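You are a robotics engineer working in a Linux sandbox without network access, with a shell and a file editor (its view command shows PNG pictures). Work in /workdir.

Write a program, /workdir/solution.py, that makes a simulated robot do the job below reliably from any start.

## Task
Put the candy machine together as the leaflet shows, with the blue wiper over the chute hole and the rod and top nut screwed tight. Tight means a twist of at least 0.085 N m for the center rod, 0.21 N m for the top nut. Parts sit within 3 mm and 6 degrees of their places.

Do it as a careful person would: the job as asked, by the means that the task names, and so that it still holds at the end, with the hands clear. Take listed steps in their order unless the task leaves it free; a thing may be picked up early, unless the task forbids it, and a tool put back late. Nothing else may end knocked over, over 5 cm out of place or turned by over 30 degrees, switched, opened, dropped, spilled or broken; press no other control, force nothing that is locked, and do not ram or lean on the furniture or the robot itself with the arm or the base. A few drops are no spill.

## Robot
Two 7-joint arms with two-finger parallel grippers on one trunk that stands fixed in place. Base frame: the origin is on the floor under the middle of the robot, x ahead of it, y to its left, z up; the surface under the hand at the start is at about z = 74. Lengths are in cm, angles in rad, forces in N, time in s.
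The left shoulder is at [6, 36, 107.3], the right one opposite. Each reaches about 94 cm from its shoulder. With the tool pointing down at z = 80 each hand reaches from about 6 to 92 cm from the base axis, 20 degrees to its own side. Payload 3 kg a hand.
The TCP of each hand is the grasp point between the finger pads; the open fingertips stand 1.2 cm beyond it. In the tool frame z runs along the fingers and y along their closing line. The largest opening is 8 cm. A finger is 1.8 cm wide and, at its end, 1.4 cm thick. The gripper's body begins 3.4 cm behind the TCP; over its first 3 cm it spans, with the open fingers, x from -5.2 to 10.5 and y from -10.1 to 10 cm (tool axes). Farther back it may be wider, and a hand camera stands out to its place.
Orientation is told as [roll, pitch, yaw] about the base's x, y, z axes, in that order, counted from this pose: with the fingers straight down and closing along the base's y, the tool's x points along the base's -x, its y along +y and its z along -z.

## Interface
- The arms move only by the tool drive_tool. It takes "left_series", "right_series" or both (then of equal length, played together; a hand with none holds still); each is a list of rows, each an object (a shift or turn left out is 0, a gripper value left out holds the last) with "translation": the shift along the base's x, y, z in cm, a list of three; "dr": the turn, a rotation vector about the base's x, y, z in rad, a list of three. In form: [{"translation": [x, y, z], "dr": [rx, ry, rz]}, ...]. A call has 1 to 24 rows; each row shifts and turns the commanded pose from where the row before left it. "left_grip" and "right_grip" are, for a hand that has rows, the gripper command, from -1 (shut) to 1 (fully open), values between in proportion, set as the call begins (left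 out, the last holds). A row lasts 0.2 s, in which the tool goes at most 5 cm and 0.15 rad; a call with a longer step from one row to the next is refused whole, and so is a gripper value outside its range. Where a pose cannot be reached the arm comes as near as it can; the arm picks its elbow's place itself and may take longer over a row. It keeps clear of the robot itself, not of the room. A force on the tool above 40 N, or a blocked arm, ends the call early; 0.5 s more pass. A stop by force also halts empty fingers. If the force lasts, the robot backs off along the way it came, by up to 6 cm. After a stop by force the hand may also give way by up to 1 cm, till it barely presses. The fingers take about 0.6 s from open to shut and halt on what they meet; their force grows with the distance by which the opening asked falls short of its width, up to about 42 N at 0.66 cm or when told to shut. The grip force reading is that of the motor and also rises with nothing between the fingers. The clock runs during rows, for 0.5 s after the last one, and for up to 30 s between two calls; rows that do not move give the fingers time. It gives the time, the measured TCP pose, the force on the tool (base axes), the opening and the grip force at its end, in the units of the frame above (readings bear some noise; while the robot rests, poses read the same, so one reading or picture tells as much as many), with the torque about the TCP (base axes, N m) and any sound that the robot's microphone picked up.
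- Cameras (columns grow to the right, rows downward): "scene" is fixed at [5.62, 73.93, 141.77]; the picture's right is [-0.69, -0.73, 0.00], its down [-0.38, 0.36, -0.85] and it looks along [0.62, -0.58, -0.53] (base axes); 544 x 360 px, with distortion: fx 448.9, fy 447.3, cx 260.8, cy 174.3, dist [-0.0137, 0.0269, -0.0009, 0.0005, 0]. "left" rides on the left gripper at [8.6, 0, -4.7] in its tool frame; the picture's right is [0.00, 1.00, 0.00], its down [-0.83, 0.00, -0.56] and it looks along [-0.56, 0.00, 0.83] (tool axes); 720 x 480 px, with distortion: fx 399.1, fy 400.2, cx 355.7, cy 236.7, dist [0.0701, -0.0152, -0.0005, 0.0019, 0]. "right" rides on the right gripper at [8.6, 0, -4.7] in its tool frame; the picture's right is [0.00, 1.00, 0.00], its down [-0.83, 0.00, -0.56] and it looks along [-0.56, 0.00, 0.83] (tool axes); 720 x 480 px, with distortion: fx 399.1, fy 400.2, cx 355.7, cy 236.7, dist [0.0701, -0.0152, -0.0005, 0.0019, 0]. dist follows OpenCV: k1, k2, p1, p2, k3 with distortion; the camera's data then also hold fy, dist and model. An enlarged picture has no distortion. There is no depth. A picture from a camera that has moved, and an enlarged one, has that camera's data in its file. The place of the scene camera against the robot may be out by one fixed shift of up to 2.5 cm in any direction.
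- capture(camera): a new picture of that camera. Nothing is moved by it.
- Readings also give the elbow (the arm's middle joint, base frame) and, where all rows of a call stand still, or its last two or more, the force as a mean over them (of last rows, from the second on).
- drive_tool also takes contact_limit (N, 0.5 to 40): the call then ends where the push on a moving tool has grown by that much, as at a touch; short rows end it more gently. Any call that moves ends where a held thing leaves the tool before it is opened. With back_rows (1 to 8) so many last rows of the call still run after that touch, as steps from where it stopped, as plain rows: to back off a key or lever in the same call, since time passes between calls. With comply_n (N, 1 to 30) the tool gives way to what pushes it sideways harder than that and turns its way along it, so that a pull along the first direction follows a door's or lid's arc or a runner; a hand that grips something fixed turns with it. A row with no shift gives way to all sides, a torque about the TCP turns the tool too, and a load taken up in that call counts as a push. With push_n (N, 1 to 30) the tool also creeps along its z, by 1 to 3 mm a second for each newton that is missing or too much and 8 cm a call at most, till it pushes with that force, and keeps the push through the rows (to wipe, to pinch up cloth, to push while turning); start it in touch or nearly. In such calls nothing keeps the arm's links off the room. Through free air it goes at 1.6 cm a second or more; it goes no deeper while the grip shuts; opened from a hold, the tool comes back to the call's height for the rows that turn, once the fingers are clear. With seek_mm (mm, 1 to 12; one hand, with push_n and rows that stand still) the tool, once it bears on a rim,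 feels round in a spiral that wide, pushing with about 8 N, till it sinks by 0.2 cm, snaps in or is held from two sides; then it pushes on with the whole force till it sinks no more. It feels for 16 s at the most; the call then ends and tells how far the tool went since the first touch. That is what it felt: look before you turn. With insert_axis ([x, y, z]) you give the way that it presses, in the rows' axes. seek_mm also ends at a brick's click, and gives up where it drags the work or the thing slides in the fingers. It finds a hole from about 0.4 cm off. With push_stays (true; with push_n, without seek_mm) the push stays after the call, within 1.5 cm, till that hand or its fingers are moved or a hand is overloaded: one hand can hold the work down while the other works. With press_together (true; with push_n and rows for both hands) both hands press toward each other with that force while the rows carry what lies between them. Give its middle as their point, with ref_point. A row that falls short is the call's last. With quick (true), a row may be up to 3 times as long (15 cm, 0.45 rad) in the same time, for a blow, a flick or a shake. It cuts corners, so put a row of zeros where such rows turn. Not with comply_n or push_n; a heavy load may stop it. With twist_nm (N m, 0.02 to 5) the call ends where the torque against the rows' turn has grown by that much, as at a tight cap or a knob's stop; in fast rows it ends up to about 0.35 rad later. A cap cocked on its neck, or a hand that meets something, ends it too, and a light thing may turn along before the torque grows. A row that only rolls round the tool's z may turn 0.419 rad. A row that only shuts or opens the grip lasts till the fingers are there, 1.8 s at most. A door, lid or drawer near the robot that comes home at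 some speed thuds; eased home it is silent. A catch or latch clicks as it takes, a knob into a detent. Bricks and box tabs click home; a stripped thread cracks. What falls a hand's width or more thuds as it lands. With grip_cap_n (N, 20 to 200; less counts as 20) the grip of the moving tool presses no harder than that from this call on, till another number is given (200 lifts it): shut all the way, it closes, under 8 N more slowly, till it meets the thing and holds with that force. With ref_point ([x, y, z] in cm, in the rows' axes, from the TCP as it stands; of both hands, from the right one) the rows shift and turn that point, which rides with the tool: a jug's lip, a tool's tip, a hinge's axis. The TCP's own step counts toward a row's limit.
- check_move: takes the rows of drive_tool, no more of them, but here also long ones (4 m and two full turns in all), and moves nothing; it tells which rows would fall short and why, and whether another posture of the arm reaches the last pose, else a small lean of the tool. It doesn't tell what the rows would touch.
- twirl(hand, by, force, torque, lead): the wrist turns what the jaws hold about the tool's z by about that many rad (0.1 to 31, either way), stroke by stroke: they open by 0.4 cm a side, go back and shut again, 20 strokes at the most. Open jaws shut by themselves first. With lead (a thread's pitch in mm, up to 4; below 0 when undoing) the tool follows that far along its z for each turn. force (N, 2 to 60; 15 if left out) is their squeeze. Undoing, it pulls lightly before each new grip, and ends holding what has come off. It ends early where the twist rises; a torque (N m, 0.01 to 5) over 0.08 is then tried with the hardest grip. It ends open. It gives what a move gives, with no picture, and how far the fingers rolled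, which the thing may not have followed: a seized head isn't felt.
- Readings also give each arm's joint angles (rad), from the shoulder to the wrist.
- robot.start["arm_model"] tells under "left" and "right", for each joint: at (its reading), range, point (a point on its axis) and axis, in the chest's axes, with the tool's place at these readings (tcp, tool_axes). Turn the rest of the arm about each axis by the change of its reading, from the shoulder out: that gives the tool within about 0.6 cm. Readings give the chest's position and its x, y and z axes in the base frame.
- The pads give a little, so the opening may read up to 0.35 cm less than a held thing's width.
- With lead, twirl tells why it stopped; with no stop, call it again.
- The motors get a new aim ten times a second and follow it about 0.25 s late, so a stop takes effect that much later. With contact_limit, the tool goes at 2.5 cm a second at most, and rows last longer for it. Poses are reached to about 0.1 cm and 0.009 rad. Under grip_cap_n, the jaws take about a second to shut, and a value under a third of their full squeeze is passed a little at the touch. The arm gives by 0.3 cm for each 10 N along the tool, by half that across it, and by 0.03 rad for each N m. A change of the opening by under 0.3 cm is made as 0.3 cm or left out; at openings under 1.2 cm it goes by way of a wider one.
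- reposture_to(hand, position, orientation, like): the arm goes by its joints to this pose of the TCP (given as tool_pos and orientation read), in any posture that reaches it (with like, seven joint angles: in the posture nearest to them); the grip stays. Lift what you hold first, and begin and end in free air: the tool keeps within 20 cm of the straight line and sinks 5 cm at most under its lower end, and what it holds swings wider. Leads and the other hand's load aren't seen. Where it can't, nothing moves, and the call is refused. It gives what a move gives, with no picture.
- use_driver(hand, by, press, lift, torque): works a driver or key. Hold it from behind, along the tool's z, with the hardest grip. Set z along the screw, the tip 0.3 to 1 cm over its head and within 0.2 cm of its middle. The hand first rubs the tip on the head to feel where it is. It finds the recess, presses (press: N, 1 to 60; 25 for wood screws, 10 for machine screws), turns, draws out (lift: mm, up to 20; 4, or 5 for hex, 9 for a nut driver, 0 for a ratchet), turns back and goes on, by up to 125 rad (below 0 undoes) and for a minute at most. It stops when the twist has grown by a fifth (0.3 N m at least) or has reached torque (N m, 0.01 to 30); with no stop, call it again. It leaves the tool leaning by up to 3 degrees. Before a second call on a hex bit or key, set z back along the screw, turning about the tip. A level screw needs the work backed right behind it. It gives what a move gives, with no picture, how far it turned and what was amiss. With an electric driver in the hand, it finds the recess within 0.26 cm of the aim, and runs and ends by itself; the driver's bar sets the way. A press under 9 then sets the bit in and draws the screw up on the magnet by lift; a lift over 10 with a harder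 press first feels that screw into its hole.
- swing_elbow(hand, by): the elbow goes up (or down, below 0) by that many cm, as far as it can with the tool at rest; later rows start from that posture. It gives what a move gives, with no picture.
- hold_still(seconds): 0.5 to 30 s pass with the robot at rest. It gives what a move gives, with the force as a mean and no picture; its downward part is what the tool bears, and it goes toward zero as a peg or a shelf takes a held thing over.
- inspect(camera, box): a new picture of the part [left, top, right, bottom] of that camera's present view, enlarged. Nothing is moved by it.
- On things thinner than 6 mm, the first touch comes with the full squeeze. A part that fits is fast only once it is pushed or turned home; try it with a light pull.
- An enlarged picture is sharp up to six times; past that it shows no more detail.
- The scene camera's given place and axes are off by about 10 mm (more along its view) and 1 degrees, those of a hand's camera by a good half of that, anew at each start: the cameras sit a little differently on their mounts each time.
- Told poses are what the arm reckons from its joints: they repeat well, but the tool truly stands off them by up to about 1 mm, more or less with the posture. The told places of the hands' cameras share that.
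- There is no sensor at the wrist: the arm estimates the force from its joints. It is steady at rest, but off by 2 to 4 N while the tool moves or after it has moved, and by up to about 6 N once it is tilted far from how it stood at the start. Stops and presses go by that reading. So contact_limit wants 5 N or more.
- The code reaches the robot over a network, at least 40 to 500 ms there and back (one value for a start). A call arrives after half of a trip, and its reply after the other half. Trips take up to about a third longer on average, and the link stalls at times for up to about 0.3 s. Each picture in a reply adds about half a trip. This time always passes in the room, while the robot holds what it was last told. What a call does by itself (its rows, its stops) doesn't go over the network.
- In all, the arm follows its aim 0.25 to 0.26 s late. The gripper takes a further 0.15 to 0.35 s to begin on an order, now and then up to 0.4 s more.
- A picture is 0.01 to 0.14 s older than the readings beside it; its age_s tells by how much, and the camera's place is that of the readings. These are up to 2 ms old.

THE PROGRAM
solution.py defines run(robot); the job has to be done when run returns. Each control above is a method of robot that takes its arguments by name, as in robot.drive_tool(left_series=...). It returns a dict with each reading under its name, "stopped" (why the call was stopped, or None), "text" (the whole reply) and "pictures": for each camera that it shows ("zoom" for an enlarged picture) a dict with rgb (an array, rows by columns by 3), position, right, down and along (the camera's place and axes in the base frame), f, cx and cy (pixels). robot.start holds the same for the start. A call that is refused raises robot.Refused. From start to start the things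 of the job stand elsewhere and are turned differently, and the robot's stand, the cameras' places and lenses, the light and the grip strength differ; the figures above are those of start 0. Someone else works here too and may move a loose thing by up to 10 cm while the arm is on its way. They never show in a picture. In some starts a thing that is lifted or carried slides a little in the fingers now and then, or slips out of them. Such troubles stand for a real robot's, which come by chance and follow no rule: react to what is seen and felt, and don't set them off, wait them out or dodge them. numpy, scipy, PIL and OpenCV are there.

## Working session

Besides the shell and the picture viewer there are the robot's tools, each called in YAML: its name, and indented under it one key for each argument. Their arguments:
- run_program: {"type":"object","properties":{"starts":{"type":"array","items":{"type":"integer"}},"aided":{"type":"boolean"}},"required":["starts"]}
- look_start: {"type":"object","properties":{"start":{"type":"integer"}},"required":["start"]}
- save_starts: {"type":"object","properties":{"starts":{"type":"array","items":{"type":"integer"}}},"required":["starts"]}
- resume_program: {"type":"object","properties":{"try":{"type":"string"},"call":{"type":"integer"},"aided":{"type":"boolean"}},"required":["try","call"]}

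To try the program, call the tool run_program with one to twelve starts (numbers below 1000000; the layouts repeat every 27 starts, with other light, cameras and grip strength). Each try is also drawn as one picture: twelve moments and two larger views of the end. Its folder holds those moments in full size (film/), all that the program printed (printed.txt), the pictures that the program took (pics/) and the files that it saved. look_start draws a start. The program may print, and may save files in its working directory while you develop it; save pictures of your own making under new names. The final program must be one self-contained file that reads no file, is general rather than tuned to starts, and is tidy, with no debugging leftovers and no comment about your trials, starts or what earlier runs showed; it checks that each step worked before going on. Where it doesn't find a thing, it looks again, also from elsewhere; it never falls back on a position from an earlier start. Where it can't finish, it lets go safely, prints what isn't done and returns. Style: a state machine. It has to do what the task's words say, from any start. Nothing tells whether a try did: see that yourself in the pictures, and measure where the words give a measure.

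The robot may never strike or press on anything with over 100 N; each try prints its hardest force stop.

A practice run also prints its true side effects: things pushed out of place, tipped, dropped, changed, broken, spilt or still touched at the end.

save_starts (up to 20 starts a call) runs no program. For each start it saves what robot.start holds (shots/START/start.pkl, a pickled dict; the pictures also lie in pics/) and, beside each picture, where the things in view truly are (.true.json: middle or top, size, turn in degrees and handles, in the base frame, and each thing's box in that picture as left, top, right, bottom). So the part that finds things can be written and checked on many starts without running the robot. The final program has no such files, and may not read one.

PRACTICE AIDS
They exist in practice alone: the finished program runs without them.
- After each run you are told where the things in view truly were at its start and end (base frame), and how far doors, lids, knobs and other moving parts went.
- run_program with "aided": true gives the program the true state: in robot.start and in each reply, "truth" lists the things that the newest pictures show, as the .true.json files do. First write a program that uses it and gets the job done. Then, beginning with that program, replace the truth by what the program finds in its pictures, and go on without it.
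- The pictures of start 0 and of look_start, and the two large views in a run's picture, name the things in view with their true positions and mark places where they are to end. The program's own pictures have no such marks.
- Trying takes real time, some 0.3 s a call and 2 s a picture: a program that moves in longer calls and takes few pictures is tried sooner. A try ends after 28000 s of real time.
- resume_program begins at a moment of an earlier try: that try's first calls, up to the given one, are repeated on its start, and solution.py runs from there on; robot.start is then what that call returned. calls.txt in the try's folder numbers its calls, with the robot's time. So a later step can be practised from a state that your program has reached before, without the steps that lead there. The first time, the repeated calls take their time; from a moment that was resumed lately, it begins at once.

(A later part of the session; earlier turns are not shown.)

run_program:
  starts: [301,305,310,311,317,323,328,336]

```text
start 301: the program ran to its end; ended at 1516 s after 814 calls; force stops 0; side effects: none; picture: runs/034_start301/film.png
truly, at the start (base frame, cm): drive gear middle [78.2, -3.8, 76.1], turned 24.0 degrees; portion wheel middle [75.2, -18.9, 76.1], turned -20.0 degrees; wiper middle [62.8, -31.8, 75.8], turned -101.0 degrees; globe middle [81.1, 47.4, 80.4], turned -37.0 degrees; globe lid middle [74.5, 22.8, 75.7], turned 155.0 degrees; catch dish middle [58.1, 36.8, 75.7], turned -107.0 degrees; center rod middle [76.2, -28.1, 80.3], turned 9.0 degrees; top nut middle [61.4, -10.9, 76.0], turned -37.0 degrees; candy machine base middle [70.8, 10.2, 80.5], turned -90.0 degrees; globe board middle [69.1, 38.4, 74.4],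 turned -96.0 degrees; candy machine handle middle [74.0, 3.4, 78.1], turned to -720.0 degrees (shut -720.0, open 720.0); wheel board middle [69.6, -18.0, 75.1], turned -81.0 degrees
truly, at the end (base frame, cm): drive gear middle [73.9, 10.2, 82.4], turned 149.0 degrees; portion wheel middle [74.0, 10.2, 83.0], turned 89.0 degrees; wiper middle [72.4, 10.4, 85.1], turned -94.0 degrees; globe middle [73.9, 10.2, 89.2], turned 44.0 degrees; globe lid middle [73.9, 10.2, 95.0], turned -175.0 degrees; catch dish middle [64.6, 10.2, 76.0], turned 99.0 degrees; center rod middle [73.9, 10.2, 91.5], turned 144.0 degrees; top nut middle [73.9, 10.2, 96.9], turned 115.0 degrees; globe board middle [69.1, 38.4, 74.4], turned -96.0 degrees
truly, parts that move: candy machine handle turns from -720 (shut) to 720 (open) degrees: -720 at the start, -720 to -720 on the way, -720 at the end
set_down: the gear slipped out of the fingers
bring_out: the gear slipped out of the fingers

start 305: the program ran to its end; ended at 1452 s after 800 calls; force stops 0; side effects: none; picture: runs/034_start305/film.png
truly, at the start (base frame, cm): drive gear middle [76.9, -28.2, 76.3], turned -137.0 degrees; portion wheel middle [78.5, -14.1, 76.1], turned 177.0 degrees; wiper middle [64.9, -37.0, 75.8], turned -17.0 degrees; globe middle [72.6, 47.9, 80.5], turned 94.0 degrees; globe lid middle [81.0, 22.0, 75.7], turned 61.0 degrees; catch dish middle [69.1, 23.4, 75.9], turned -20.0 degrees; center rod middle [79.0, -34.1, 80.3], turned 2.0 degrees; top nut middle [86.2, -33.6, 75.1], turned -86.0 degrees; candy machine base middle [75.8, 5.2, 80.5], turned -90.0 degrees; candy machine handle middle [79.0, -1.6, 78.1], turned to -720.0 degrees (shut -720.0, open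 720.0); wheel board middle [73.6, -23.3, 75.1], turned -88.0 degrees; globe board middle [76.2, 35.3, 74.4], turned -99.0 degrees
truly, at the end (base frame, cm): portion wheel middle [78.9, 5.2, 83.0], turned -150.0 degrees; wiper middle [77.5, 5.3, 85.1], turned -91.0 degrees; globe middle [79.0, 5.2, 89.2], turned -28.0 degrees; globe lid middle [79.0, 5.2, 95.0], turned 89.0 degrees; catch dish middle [69.6, 5.2, 76.0], turned 95.0 degrees; center rod middle [79.0, 5.2, 91.5], turned 141.0 degrees; top nut middle [79.0, 5.2, 96.9], turned -58.0 degrees; globe board middle [76.2, 35.3, 74.4], turned -99.0 degrees; wheel board middle [73.6, -23.3, 75.2], turned -88.0 degrees
truly, parts that move: candy machine handle turns from -720 (shut) to 720 (open) degrees: -720 at the start, -720 to -720 on the way, -720 at the end
check: the globe is 0.26 cm beside its seat, -0.14 cm above it and 6 degrees off

start 310: the program ran to its end; ended at 1397 s after 757 calls; force stops 0; side effects: none; picture: runs/034_start310/film.png
truly, at the start (base frame, cm): drive gear middle [68.5, -9.8, 76.3], turned -94.0 degrees; portion wheel middle [81.6, -8.0, 76.1], turned -129.0 degrees; wiper middle [65.1, -21.9, 75.5], turned -146.0 degrees; globe middle [86.6, 48.6, 80.3], turned 46.0 degrees; globe lid middle [73.9, 32.7, 75.7], turned -110.0 degrees; catch dish middle [65.0, 21.9, 75.5], turned 3.0 degrees; center rod middle [81.4, -25.1, 80.3], turned -2.0 degrees; top nut middle [83.9, -18.0, 76.0], turned 11.0 degrees; globe board middle [75.5, 38.1, 74.4], turned -87.0 degrees; candy machine base middle [75.8, 10.2, 80.5], turned -90.0 degrees; wheel board middle [76.7, -14.0, 75.1], turned -92.0 degrees; candy machine handle middle [79.0, 3.4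, 78.1], turned to -720.0 degrees (shut -720.0, open 720.0)
truly, at the end (base frame, cm): portion wheel middle [78.9, 10.1, 83.0], turned 150.0 degrees; wiper middle [77.4, 10.1, 85.1], turned -87.0 degrees; globe middle [79.0, 10.1, 89.2], turned 68.0 degrees; globe lid middle [78.9, 10.2, 95.0], turned 111.0 degrees; catch dish middle [69.5, 10.1, 76.0], turned 146.0 degrees; center rod middle [79.0, 10.2, 91.5], turned 89.0 degrees; top nut middle [79.0, 10.2, 96.9], turned 7.0 degrees; globe board middle [75.5, 38.1, 74.4], turned -87.0 degrees
truly, parts that move: candy machine handle turns from -720 (shut) to 720 (open) degrees: -720 at the start, -720 to -720 on the way, -720 at the end

start 311: the program ran to its end; ended at 1374 s after 734 calls; force stops 0; side effects: none; picture: runs/034_start311/film.png
truly, at the start (base frame, cm): drive gear middle [58.5, -17.8, 75.4], turned 171.0 degrees; portion wheel middle [62.3, -5.1, 76.0], turned 160.0 degrees; wiper middle [61.7, -27.5, 75.6], turned 114.0 degrees; globe middle [72.9, 49.8, 80.5], turned -85.0 degrees; globe lid middle [74.5, 25.7, 75.7], turned 125.0 degrees; catch dish middle [58.5, 28.4, 75.6], turned 105.0 degrees; center rod middle [77.4, -27.7, 80.3], turned -2.0 degrees; top nut middle [79.8, -14.4, 76.0], turned 135.0 degrees; wheel board middle [72.7, -16.5, 75.1], turned -92.0 degrees; candy machine base middle [70.8, 10.2, 80.5], turned -90.0 degrees; candy machine handle middle [74.0, 3.4, 78.1], turned to -720.0 degrees (shut -720.0, open 720.0)
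truly, at the end (base frame, cm): portion wheel middle [74.0, 10.2, 83.0], turned -30.0 degrees; wiper middle [72.5, 10.2, 85.1], turned -90.0 degrees; globe middle [74.0, 10.2, 89.2], turned -140.0 degrees; globe lid middle [74.0, 10.2, 95.0], turned -23.0 degrees; catch dish middle [64.7, 10.2, 76.0], turned -32.0 degrees; center rod middle [74.0, 10.2, 91.5], turned 106.0 degrees; top nut middle [74.0, 10.2, 96.9], turned 79.0 degrees; globe board middle [71.1, 38.1, 74.4], turned -99.0 degrees
truly, parts that move: candy machine handle turns from -720 (shut) to 720 (open) degrees: -720 at the start, -720 to -720 on the way, -720 at the end

start 317: the program ran to its end; ended at 1485 s after 700 calls; force stops 0; side effects: none; picture: runs/034_start317/film.png
truly, at the start (base frame, cm): drive gear middle [58.8, -6.6, 75.4], turned -143.0 degrees; portion wheel middle [78.5, -11.3, 76.1], turned 177.0 degrees; wiper middle [59.7, -35.7, 75.8], turned -102.0 degrees; globe middle [62.8, 39.3, 80.5], turned -7.0 degrees; globe lid middle [81.2, 35.4, 75.3], turned -163.0 degrees; catch dish middle [61.1, 19.6, 75.9], turned -14.0 degrees; center rod middle [74.8, -34.3, 80.3], turned -4.0 degrees; top nut middle [80.1, -25.1, 76.0], turned -179.0 degrees; candy machine base middle [70.8, 5.2, 80.5], turned -90.0 degrees; candy machine handle middle [74.0, -1.6, 78.1], turned to -720.0 degrees (shut -720.0, open 720.0); globe board middle [69.4, 31.4, 74.4], turned -94.0 degrees; candy machine leaflet middle [94.7, 3.8, 87.3], turned -91.0 degrees; wheel board middle [70.5, -23.0, 75.1], turned -94.0 degrees
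truly, at the end (base frame, cm): drive gear middle [74.0, 5.2, 82.4], turned 150.0 degrees; portion wheel middle [73.9, 5.3, 83.0], turned -150.0 degrees; wiper middle [72.5, 5.2, 85.1], turned -90.0 degrees; globe middle [74.0, 5.2, 89.2], turned -157.0 degrees; globe lid middle [73.9, 5.2, 95.0], turned -127.0 degrees; catch dish middle [64.5, 5.3, 76.0], turned 99.0 degrees; center rod middle [74.0, 5.2, 91.5], turned 116.0 degrees; top nut middle [74.0, 5.2, 96.9], turned -138.0 degrees; globe board middle [69.4, 31.4, 74.4], turned -94.0 degrees; wheel board middle [70.5, -23.0, 75.1], turned -94.0 degrees
truly, parts that move: candy machine handle turns from -720 (shut) to 720 (open) degrees: -720 at the start, -720 to -720 on the way, -720 at the end

start 323: the program ran to its end; ended at 1761 s after 879 calls; force stops 0; side effects: none; picture: runs/034_start323/film.png
truly, at the start (base frame, cm): drive gear middle [69.7, -25.7, 76.3], turned 7.0 degrees; portion wheel middle [75.4, -10.3, 76.1], turned 20.0 degrees; wiper middle [63.7, -9.2, 75.8], turned -92.0 degrees; globe middle [73.0, 35.3, 80.5], turned 80.0 degrees; globe lid middle [76.9, 18.6, 75.7], turned -105.0 degrees; catch dish middle [60.0, 23.4, 75.6], turned 90.0 degrees; center rod middle [75.3, -32.6, 80.3], turned -5.0 degrees; top nut middle [78.9, -22.2, 76.0], turned 161.0 degrees; candy machine base middle [70.8, 5.2, 80.5], turned -90.0 degrees; globe board middle [70.5, 31.4, 74.4], turned -86.0 degrees; candy machine handle middle [74.0, -1.6, 78.1], turned to -720.0 degrees (shut -720.0, open 720.0); wheel board middle [71.3, -21.3, 75.1], turned -95.0 degrees
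truly, at the end (base frame, cm): drive gear middle [73.8, 4.9, 82.4], turned 86.0 degrees; portion wheel middle [73.8, 4.9, 83.0], turned 27.0 degrees; wiper middle [72.3, 5.1, 85.1], turned -94.0 degrees; globe middle [73.9, 4.9, 89.2], turned -85.0 degrees; globe lid middle [73.9, 4.9, 95.0], turned 127.0 degrees; catch dish middle [64.5, 5.5, 76.0], turned -67.0 degrees; center rod middle [73.9, 4.9, 91.5], turned 134.0 degrees; top nut middle [73.9, 4.9, 96.9], turned -172.0 degrees; globe board middle [70.5, 31.4, 74.4], turned -86.0 degrees; wheel board middle [71.3, -21.3, 75.1], turned -95.0 degrees
truly, parts that move: candy machine handle turns from -720 (shut) to 720 (open) degrees: -720 at the start, -720 to -720 on the way, -720 at the end
check: the rod is 0.12 cm beside its seat, 0.22 cm above it and 0 degrees off
screw: the rod has moved between the fingers
screw: the rod has moved between the fingers
pick: the nut slipped out of the fingers

start 328: the program ran to its end; ended at 1434 s after 787 calls; force stops 0; side effects: none; picture: runs/034_start328/film.png
truly, at the start (base frame, cm): drive gear middle [78.2, -3.8, 76.1], turned 24.0 degrees; portion wheel middle [75.2, -18.9, 76.1], turned -20.0 degrees; wiper middle [62.8, -31.8, 75.8], turned -101.0 degrees; globe middle [81.1, 47.4, 80.4], turned -37.0 degrees; globe lid middle [74.5, 22.8, 75.7], turned 155.0 degrees; catch dish middle [58.1, 36.8, 75.7], turned -107.0 degrees; center rod middle [76.2, -28.1, 80.3], turned 9.0 degrees; top nut middle [61.4, -10.9, 76.0], turned -37.0 degrees; wheel board middle [69.6, -18.0, 75.1], turned -81.0 degrees; candy machine base middle [70.8, 10.2, 80.5], turned -90.0 degrees; globe board middle [69.1, 38.4, 74.4],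 turned -96.0 degrees; candy machine handle middle [74.0, 3.4, 78.1], turned to -720.0 degrees (shut -720.0, open 720.0)
truly, at the end (base frame, cm): portion wheel middle [74.1, 10.2, 83.0], turned 94.0 degrees; wiper middle [72.5, 10.3, 85.1], turned -91.0 degrees; globe middle [74.0, 10.3, 89.2], turned -17.0 degrees; globe lid middle [74.0, 10.3, 95.0], turned -168.0 degrees; catch dish middle [64.7, 10.3, 76.0], turned 97.0 degrees; center rod middle [74.0, 10.3, 91.5], turned 150.0 degrees; top nut middle [74.0, 10.3, 96.9], turned 84.0 degrees; globe board middle [69.1, 38.4, 74.4], turned -96.0 degrees
truly, parts that move: candy machine handle turns from -720 (shut) to 720 (open) degrees: -720 at the start, -720 to -720 on the way, -720 at the end

start 336: the program ran to its end; ended at 1294 s after 753 calls; force stops 0; side effects: none; picture: runs/034_start336/film.png
truly, at the start (base frame, cm): drive gear middle [59.0, -21.3, 76.2], turned 88.0 degrees; portion wheel middle [77.6, -5.7, 76.1], turned -78.0 degrees; wiper middle [73.0, -20.8, 75.8], turned 47.0 degrees; globe middle [60.7, 52.7, 80.5], turned -173.0 degrees; globe lid middle [74.6, 30.9, 75.7], turned -147.0 degrees; catch dish middle [60.8, 24.5, 75.9], turned 130.0 degrees; center rod middle [74.5, -28.0, 80.3], turned 0.0 degrees; top nut middle [64.4, -5.0, 76.0], turned 163.0 degrees; candy machine base middle [70.8, 10.2, 80.5], turned -90.0 degrees; candy machine handle middle [74.0, 3.4, 78.1], turned to -720.0 degrees (shut -720.0, open 720.0); wheel board middle [69.6, -16.9, 75.1], turned -90.0 degrees; globe board middle [65.6, 37.7, 74.4], turned -90.0 degrees; candy machine leaflet middle [94.7, 8.0, 87.3], turned -91.0 degrees
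truly, at the end (base frame, cm): portion wheel middle [74.1, 10.2, 83.0], turned -32.0 degrees; wiper middle [72.4, 10.2, 85.1], turned -90.0 degrees; globe middle [74.0, 10.1, 89.2], turned -176.0 degrees; globe lid middle [74.0, 10.1, 95.0], turned 68.0 degrees; catch dish middle [64.5, 10.3, 76.0], turned 103.0 degrees; center rod middle [74.0, 10.2, 91.5], turned 123.0 degrees; top nut middle [74.0, 10.2, 96.9], turned -65.0 degrees; globe board middle [65.6, 37.7, 74.4], turned -90.0 degrees
truly, parts that move: candy machine handle turns from -720 (shut) to 720 (open) degrees: -720 at the start, -720 to -720 on the way, -720 at the end
check: the dish is 0.25 cm beside its seat, 0.32 cm above it and 7 degrees off
```

```bash
cd /workdir; cp -r src src_034; grep -n -E "^==|TROUBLE|search other|recognise gear| go " runs/034_start301/log.txt | awk '/search other|recognise gear/{print;next} /== PICK gear/{p=1} /== PICK wheel/{p=0} p' | cut -c1-170 | head -50; grep -E "search other|recognise gear" runs/034_start328/log.txt | cut -c1-150; grep -A6 "== PICK gear" runs/034_start328/log.txt | grep " go "
```

```text
43:  search other v[5, 6, 7, 8] s=0.75 [84.258 -0.568 73.983] lean 0.3@78 yaw 179.4 d [ -0.228 -10.8     0.022] r [-0.3  0.1 -0.6] (2.4s)
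89:  recognise gear v[19, 20] s=0.92 [77.802 -3.791 74.825] lean 19.6@9 yaw -8.1  (6.0s)
105:== PICK gear call 138 t=184
106:== BRING_OUT gear call 138 t=184
111:    r go True [77.2 -6.1 83.3] lean 23 yaw 47 off 0.06 swing 3 j=[ 0.3  0.9  0.   1.5  0.5  0.6 -0.8]
123:== SET_DOWN gear call 152 t=216
126:!! TROUBLE the gear slipped out of the fingers
127:== RECOVER gear call 154 t=222
132:== LOCATE gear call 156 t=227
136:    r go True [ 59.  -34.  115.3] lean 6 yaw 25 off 0.08 swing 1 j=[ 0.4 -0.  -0.3  1.9 -0.1  1.4 -0.4]
138:    l go True [ 62.9  19.1 111.2] lean 4 yaw -45 off 0.04 swing 2 j=[ 0.1  0.2  0.2  1.8 -0.1  1.3 -0.4]
141:    l go True [74.2 13.1 96.6] lean 4 yaw -135 off 0.05 swing 14 j=[ 0.1  0.6  0.4  1.5 -0.3  1.1 -1.8]
143:== FIND gear call 168 t=241
146:    l go True [ 59.   34.  115.3] lean 6 yaw -25 off 0.09 swing 0 j=[-0.1 -0.   0.1  1.9 -0.   1.4 -0.4]
148:    r go True [ 72.9 -17.7 103.5] lean 14 yaw 45 off 0.07 swing 8 j=[ 0.5  0.7 -0.2  1.2  0.   1.5 -0.5]
150:    r go True [ 82.1 -13.1 103.5] lean 14 yaw 180 off 0.07 swing 8 j=[ 0.2  0.7  0.2  1.2 -0.2  1.  -2.7]
154:    r go True [ 74.6 -12.2  94.1] lean 4 yaw 180 off 0.05 swing 7 j=[ 0.2  0.6  0.2  1.5 -0.2  0.9 -2.7]
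156:    r go True [ 69.8 -17.6  94.1] lean 4 yaw 90 off 0.03 swing 2 j=[ 0.4  0.5 -0.1  1.7 -0.   1.  -1.3]
157:  recognise gear v[32, 33] s=0.89 [ 70.535 -12.336  77.439] lean 124.1@-140 yaw -94.3  (40.0s)
158:== CHOOSE gear call 186 t=267
159:== PICK gear call 186 t=267
160:== BRING_OUT gear call 186 t=267
165:    r go True [ 71.6 -11.3  83.7] lean 16 yaw 39 off 0.09 swing 11 j=[ 0.5  0.9 -0.2  1.2  0.1  1.3 -0.3]
174:!! TROUBLE the gear slipped out of the fingers
175:== RECOVER gear call 198 t=315
180:== LOCATE gear call 200 t=320
184:    r go True [ 59.  -34.  115.3] lean 6 yaw 25 off 0.08 swing 1 j=[ 0.4 -0.  -0.4  1.9 -0.1  1.4 -0.4]
186:    l go True [ 62.8  19.1 111.1] lean 4 yaw -45 off 0.10 swing 2 j=[ 0.1  0.2  0.3  1.8 -0.1  1.3 -0.4]
189:    l go True [74.2 13.1 96.6] lean 4 yaw -135 off 0.13 swing 16 j=[ 0.   0.7  0.4  1.4 -0.4  1.1 -1.8]
191:== FIND gear call 212 t=335
194:    l go True [ 59.   34.  115.3] lean 6 yaw -25 off 0.10 swing 0 j=[-0.1 -0.   0.2  1.9 -0.   1.4 -0.4]
196:    r go True [ 66.9 -16.4 103.5] lean 14 yaw 45 off 0.05 swing 7 j=[ 0.6  0.5 -0.3  1.5  0.   1.4 -0.5]
198:    r go True [ 59.  -34.  115.3] lean 6 yaw 25 off 0.04 swing 1 j=[ 0.4 -0.  -0.4  1.9 -0.1  1.4 -0.4]
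200:    l go True [ 65.   -3.1 101.6] lean 4 yaw -60 off 0.11 swing 14 j=[ 0.3  0.6  0.4  1.3 -0.3  1.3 -0.3]
204:    l go True [66.2 -5.6 93.7] lean 4 yaw -60 off 0.11 swing 16 j=[ 0.4  0.8  0.4  1.3 -0.3  1.2 -0.3]
206:    l go True [ 59.   34.  115.3] lean 6 yaw -25 off 0.07 swing 0 j=[-0.1 -0.   0.2  1.9 -0.   1.4 -0.4]
208:    r go True [ 65.6 -13.6  94.1] lean 4 yaw 45 off 0.03 swing 6 j=[ 0.6  0.5 -0.2  1.8  0.1  1.  -0.5]
209:  recognise gear v[40, 41] s=0.85 [68.427 -8.839 77.335] lean 124.0@-72 yaw 17.8  (105.1s)
210:== CHOOSE gear call 234 t=364
211:== PICK gear call 234 t=364
212:== BRING_OUT gear call 234 t=364
218:    r go True [ 59.  -34.  115.3] lean 6 yaw 25 off 0.07 swing 1 j=[ 0.4 -0.  -0.4  1.9 -0.1  1.4 -0.4]
220:    l go True [67.8 -7.7 83.7] lean 14 yaw -74 off 0.13 swing 19 j=[ 0.3  0.9  0.4  1.5 -0.3  0.6 -0.6]
232:== PASS_OVER gear call 251 t=418
236:    l go True [ 59.   34.  115.3] lean 6 yaw -25 off 0.05 swing 0 j=[-0.1 -0.   0.2  1.9 -0.   1.4 -0.4]
238:    l go True [ 55.9   0.2 104.7] lean 50 yaw -113 off 0.10 swing 0 j=[ 0.1  0.1  0.4  2.1  1.2  0.8 -2.3]
242:    r go True [ 55.7  -9.  104.8] lean 85 yaw 19 off 0.06 swing 5 j=[ 0.5  0.2 -0.4  2.2  1.6  1.5 -1.1]
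253:== FIT gear call 269 t=450
256:    l go True [ 59.   34.  115.3] lean 6 yaw -25 off 0.06 swing 0 j=[-0.2 -0.   0.2  1.9 -0.   1.4 -0.4]
260:    r go True [74.  10.2 93.9] lean 20 yaw -180 off 0.08 swing 19 j=[ 0.9  0.9 -0.4  1.1  0.1  0.8 -2.5]
  search other v[5, 6, 7, 8] s=0.88 [83.936 -0.345 74.081] lean 0.2@130 yaw 179.8 d [ -0.544 -10.616   0.07 ] r [-0.1 -0.1 -0.3] (2.8s)
  recognise gear v[19, 20] s=0.88 [77.67  -3.811 74.829] lean 20.0@9 yaw -7.8  (11.9s)
  recognise gear v[32, 33] s=0.82 [ 74.464 -46.052  74.003] lean 1.5@123 yaw -14.9  (80.7s)
    r go True [77.3 -5.3 83.5] lean 18 yaw 47 off 0.05 swing 7 j=[ 0.4  0.9 -0.1  1.4  0.4  0.6 -0.7]
    r go True [ 73.6 -43.   82.2] lean 31 yaw 105 off 0.12 swing 3 j=[ 0.   0.7 -0.1  1.8 -0.8  0.7 -1.2]
```

```bash
cd /workdir; awk '/== FIT rod/{p=1} /== PICK globe/{p=0} p' runs/034_start323/log.txt | grep -E "^==|TROUBLE|TWIST|SEAT|refine machine|twist_nm" | sed -E 's/ +/ /g; s/STOP stopped in/STOP/' | awk '/TWIST/{printf "%s/%s ",$3,$4; next} /twist_nm/{ if($0~/STOP/) printf "[S]"; next} {print ""; print}' | grep -v '^$' | cut -c1-420
```

```text
== FIT rod call 281 t=495
 refine machine v[52, 53] s=0.77 [74.002 5.228 74.077] lean 0.1@-130 yaw 179.2 d [0.004 0.063 0.062] r [ 0.1 -0.1 -0. ] (0.5s)
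 refine machine v[52, 53] s=0.77 [74.002 5.228 74.077] lean 0.1@-131 yaw 179.3 d [0.012 0.011 0.013] r [ 0.1 -0.1 0. ] (0.5s)
 refine machine v[52, 53] s=0.78 [74.009 5.23 74.077] lean 0.2@-138 yaw -178.8 d [0.018 0.012 0.012] r [ 0.1 -0.1 -0.2] (0.5s)
== CHECK rod call 298 t=530
 refine machine v[54, 55] s=0.77 [74.002 5.19 74.042] lean 0.0@6 yaw 178.9 d [ 0.021 -0.014 -0.035] r [-0. 0. -0.3] (0.5s)
 refine machine v[54, 55] s=0.76 [74.004 5.191 74.038] lean 0.0@-32 yaw 178.9 d [ 0.018 0.012 -0.006] r [ 0. 0. -0.3] (0.5s)
 refine machine v[54, 55] s=0.77 [73.985 5.177 74.044] lean 0.1@35 yaw 178.8 d [-0.001 -0.002 -0. ] r [-0. 0. -0.] (0.5s)
 SEAT rod [0.015 0.671 0.006]
== CHOOSE rod call 304 t=539
== SCREW rod call 304 t=539
24/-0.01 24/-0.03 24/0.04 24/0.03 24/-0.01 24/-0.03 24/0.02 24/-0.02 24/-0.01 [S]24/0.00 1/-0.01 1/0.02 1/-0.02 1/-0.01 24/0.07 1/0.04 1/0.16 1/0.13 1/0.10 
== CHECK rod call 397 t=782
 refine machine v[58, 59] s=0.68 [73.977 5.177 73.964] lean 0.1@37 yaw 178.9 d [-0.029 -0.014 -0.078] r [-0. 0. -0.] (0.3s)
 refine machine v[58, 59] s=0.68 [73.976 5.174 73.969] lean 0.1@42 yaw 178.9 d [ 0.017 -0.026 -0.069] r [-0. 0. -0.] (0.3s)
 refine machine v[58, 59] s=0.68 [73.986 5.186 73.959] lean 0.0@-112 yaw 180.0 d [ 0.026 -0.014 -0.079] r [-0. 0. 0.] (0.3s)
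 SEAT rod [0.123 0.222 0.004]
!! TROUBLE the rod is 0.12 cm beside its seat, 0.22 cm above it and 0 degrees off
== RECOVER rod call 403 t=790
== LOCATE rod call 405 t=796
 refine machine v[62, 63] s=0.63 [73.976 5.227 73.958] lean 0.1@-18 yaw 180.0 d [ 0.176 0.018 -0.048] r [ 0. 0.1 -0.3] (1.0s)
== FIND rod call 415 t=809
== CHOOSE rod call 423 t=822
== SCREW rod call 423 t=822
24/0.03 
!! TROUBLE the rod has moved between the fingers
== RECOVER rod call 441 t=871
== LOCATE rod call 443 t=875
 refine machine v[68, 69] s=0.66 [73.885 4.861 73.962] lean 0.1@-37 yaw 177.4 d [-0.007 0.028 -0.043] r [0.1 0.1 0.3] (1.3s)
== FIND rod call 457 t=900
== CHOOSE rod call 467 t=914
== SCREW rod call 467 t=914
[S]
!! TROUBLE the rod has moved between the fingers
== RECOVER rod call 482 t=945
== LOCATE rod call 484 t=950
 refine machine v[74, 75] s=0.64 [73.826 4.868 73.988] lean 0.2@28 yaw 177.2 d [-0.095 0.036 0.111] r [-0.1 0.2 -0. ] (1.2s)
== FIND rod call 494 t=964
== CHOOSE rod call 502 t=977
== SCREW rod call 502 t=977
[S]24/-0.04 1/0.20 1/0.14 1/0.04 1/0.17 
== CHECK rod call 530 t=1029
 refine machine v[79, 80] s=0.67 [73.836 4.819 73.945] lean 0.0@50 yaw 177.2 d [ 0.011 -0.049 -0.044] r [-0. 0. -0.] (0.6s)
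 refine machine v[79, 80] s=0.68 [73.836 4.82 73.945] lean 0.0@45 yaw 177.2 d [ 0.015 0.007 -0.077] r [-0. 0. -0.] (0.6s)
 refine machine v[79, 80] s=0.66 [73.854 4.802 73.937] lean 0.2@121 yaw -168.1 d [ 0.033 -0.011 -0.086] r [-0. 0. 0.] (0.4s)
 SEAT rod [0.111 0.196 0.004]
== CHOOSE rod call 536 t=1038
```

```bash
cd /workdir; ls; wc -l src/*
```

```text
__pycache__
exp
pics
runs
shots
solution.py
src
src_019
src_022
src_023
src_024
src_031
src_033
src_034
start0
tools
   221 src/a_geometry.py
   185 src/b_models.py
   266 src/c_vision.py
   283 src/d_hand.py
   298 src/e_room.py
   277 src/f_plan.py
   193 src/g_find.py
   193 src/h_crew.py
   220 src/i_work.py
   176 src/j_job.py
  2312 total
```

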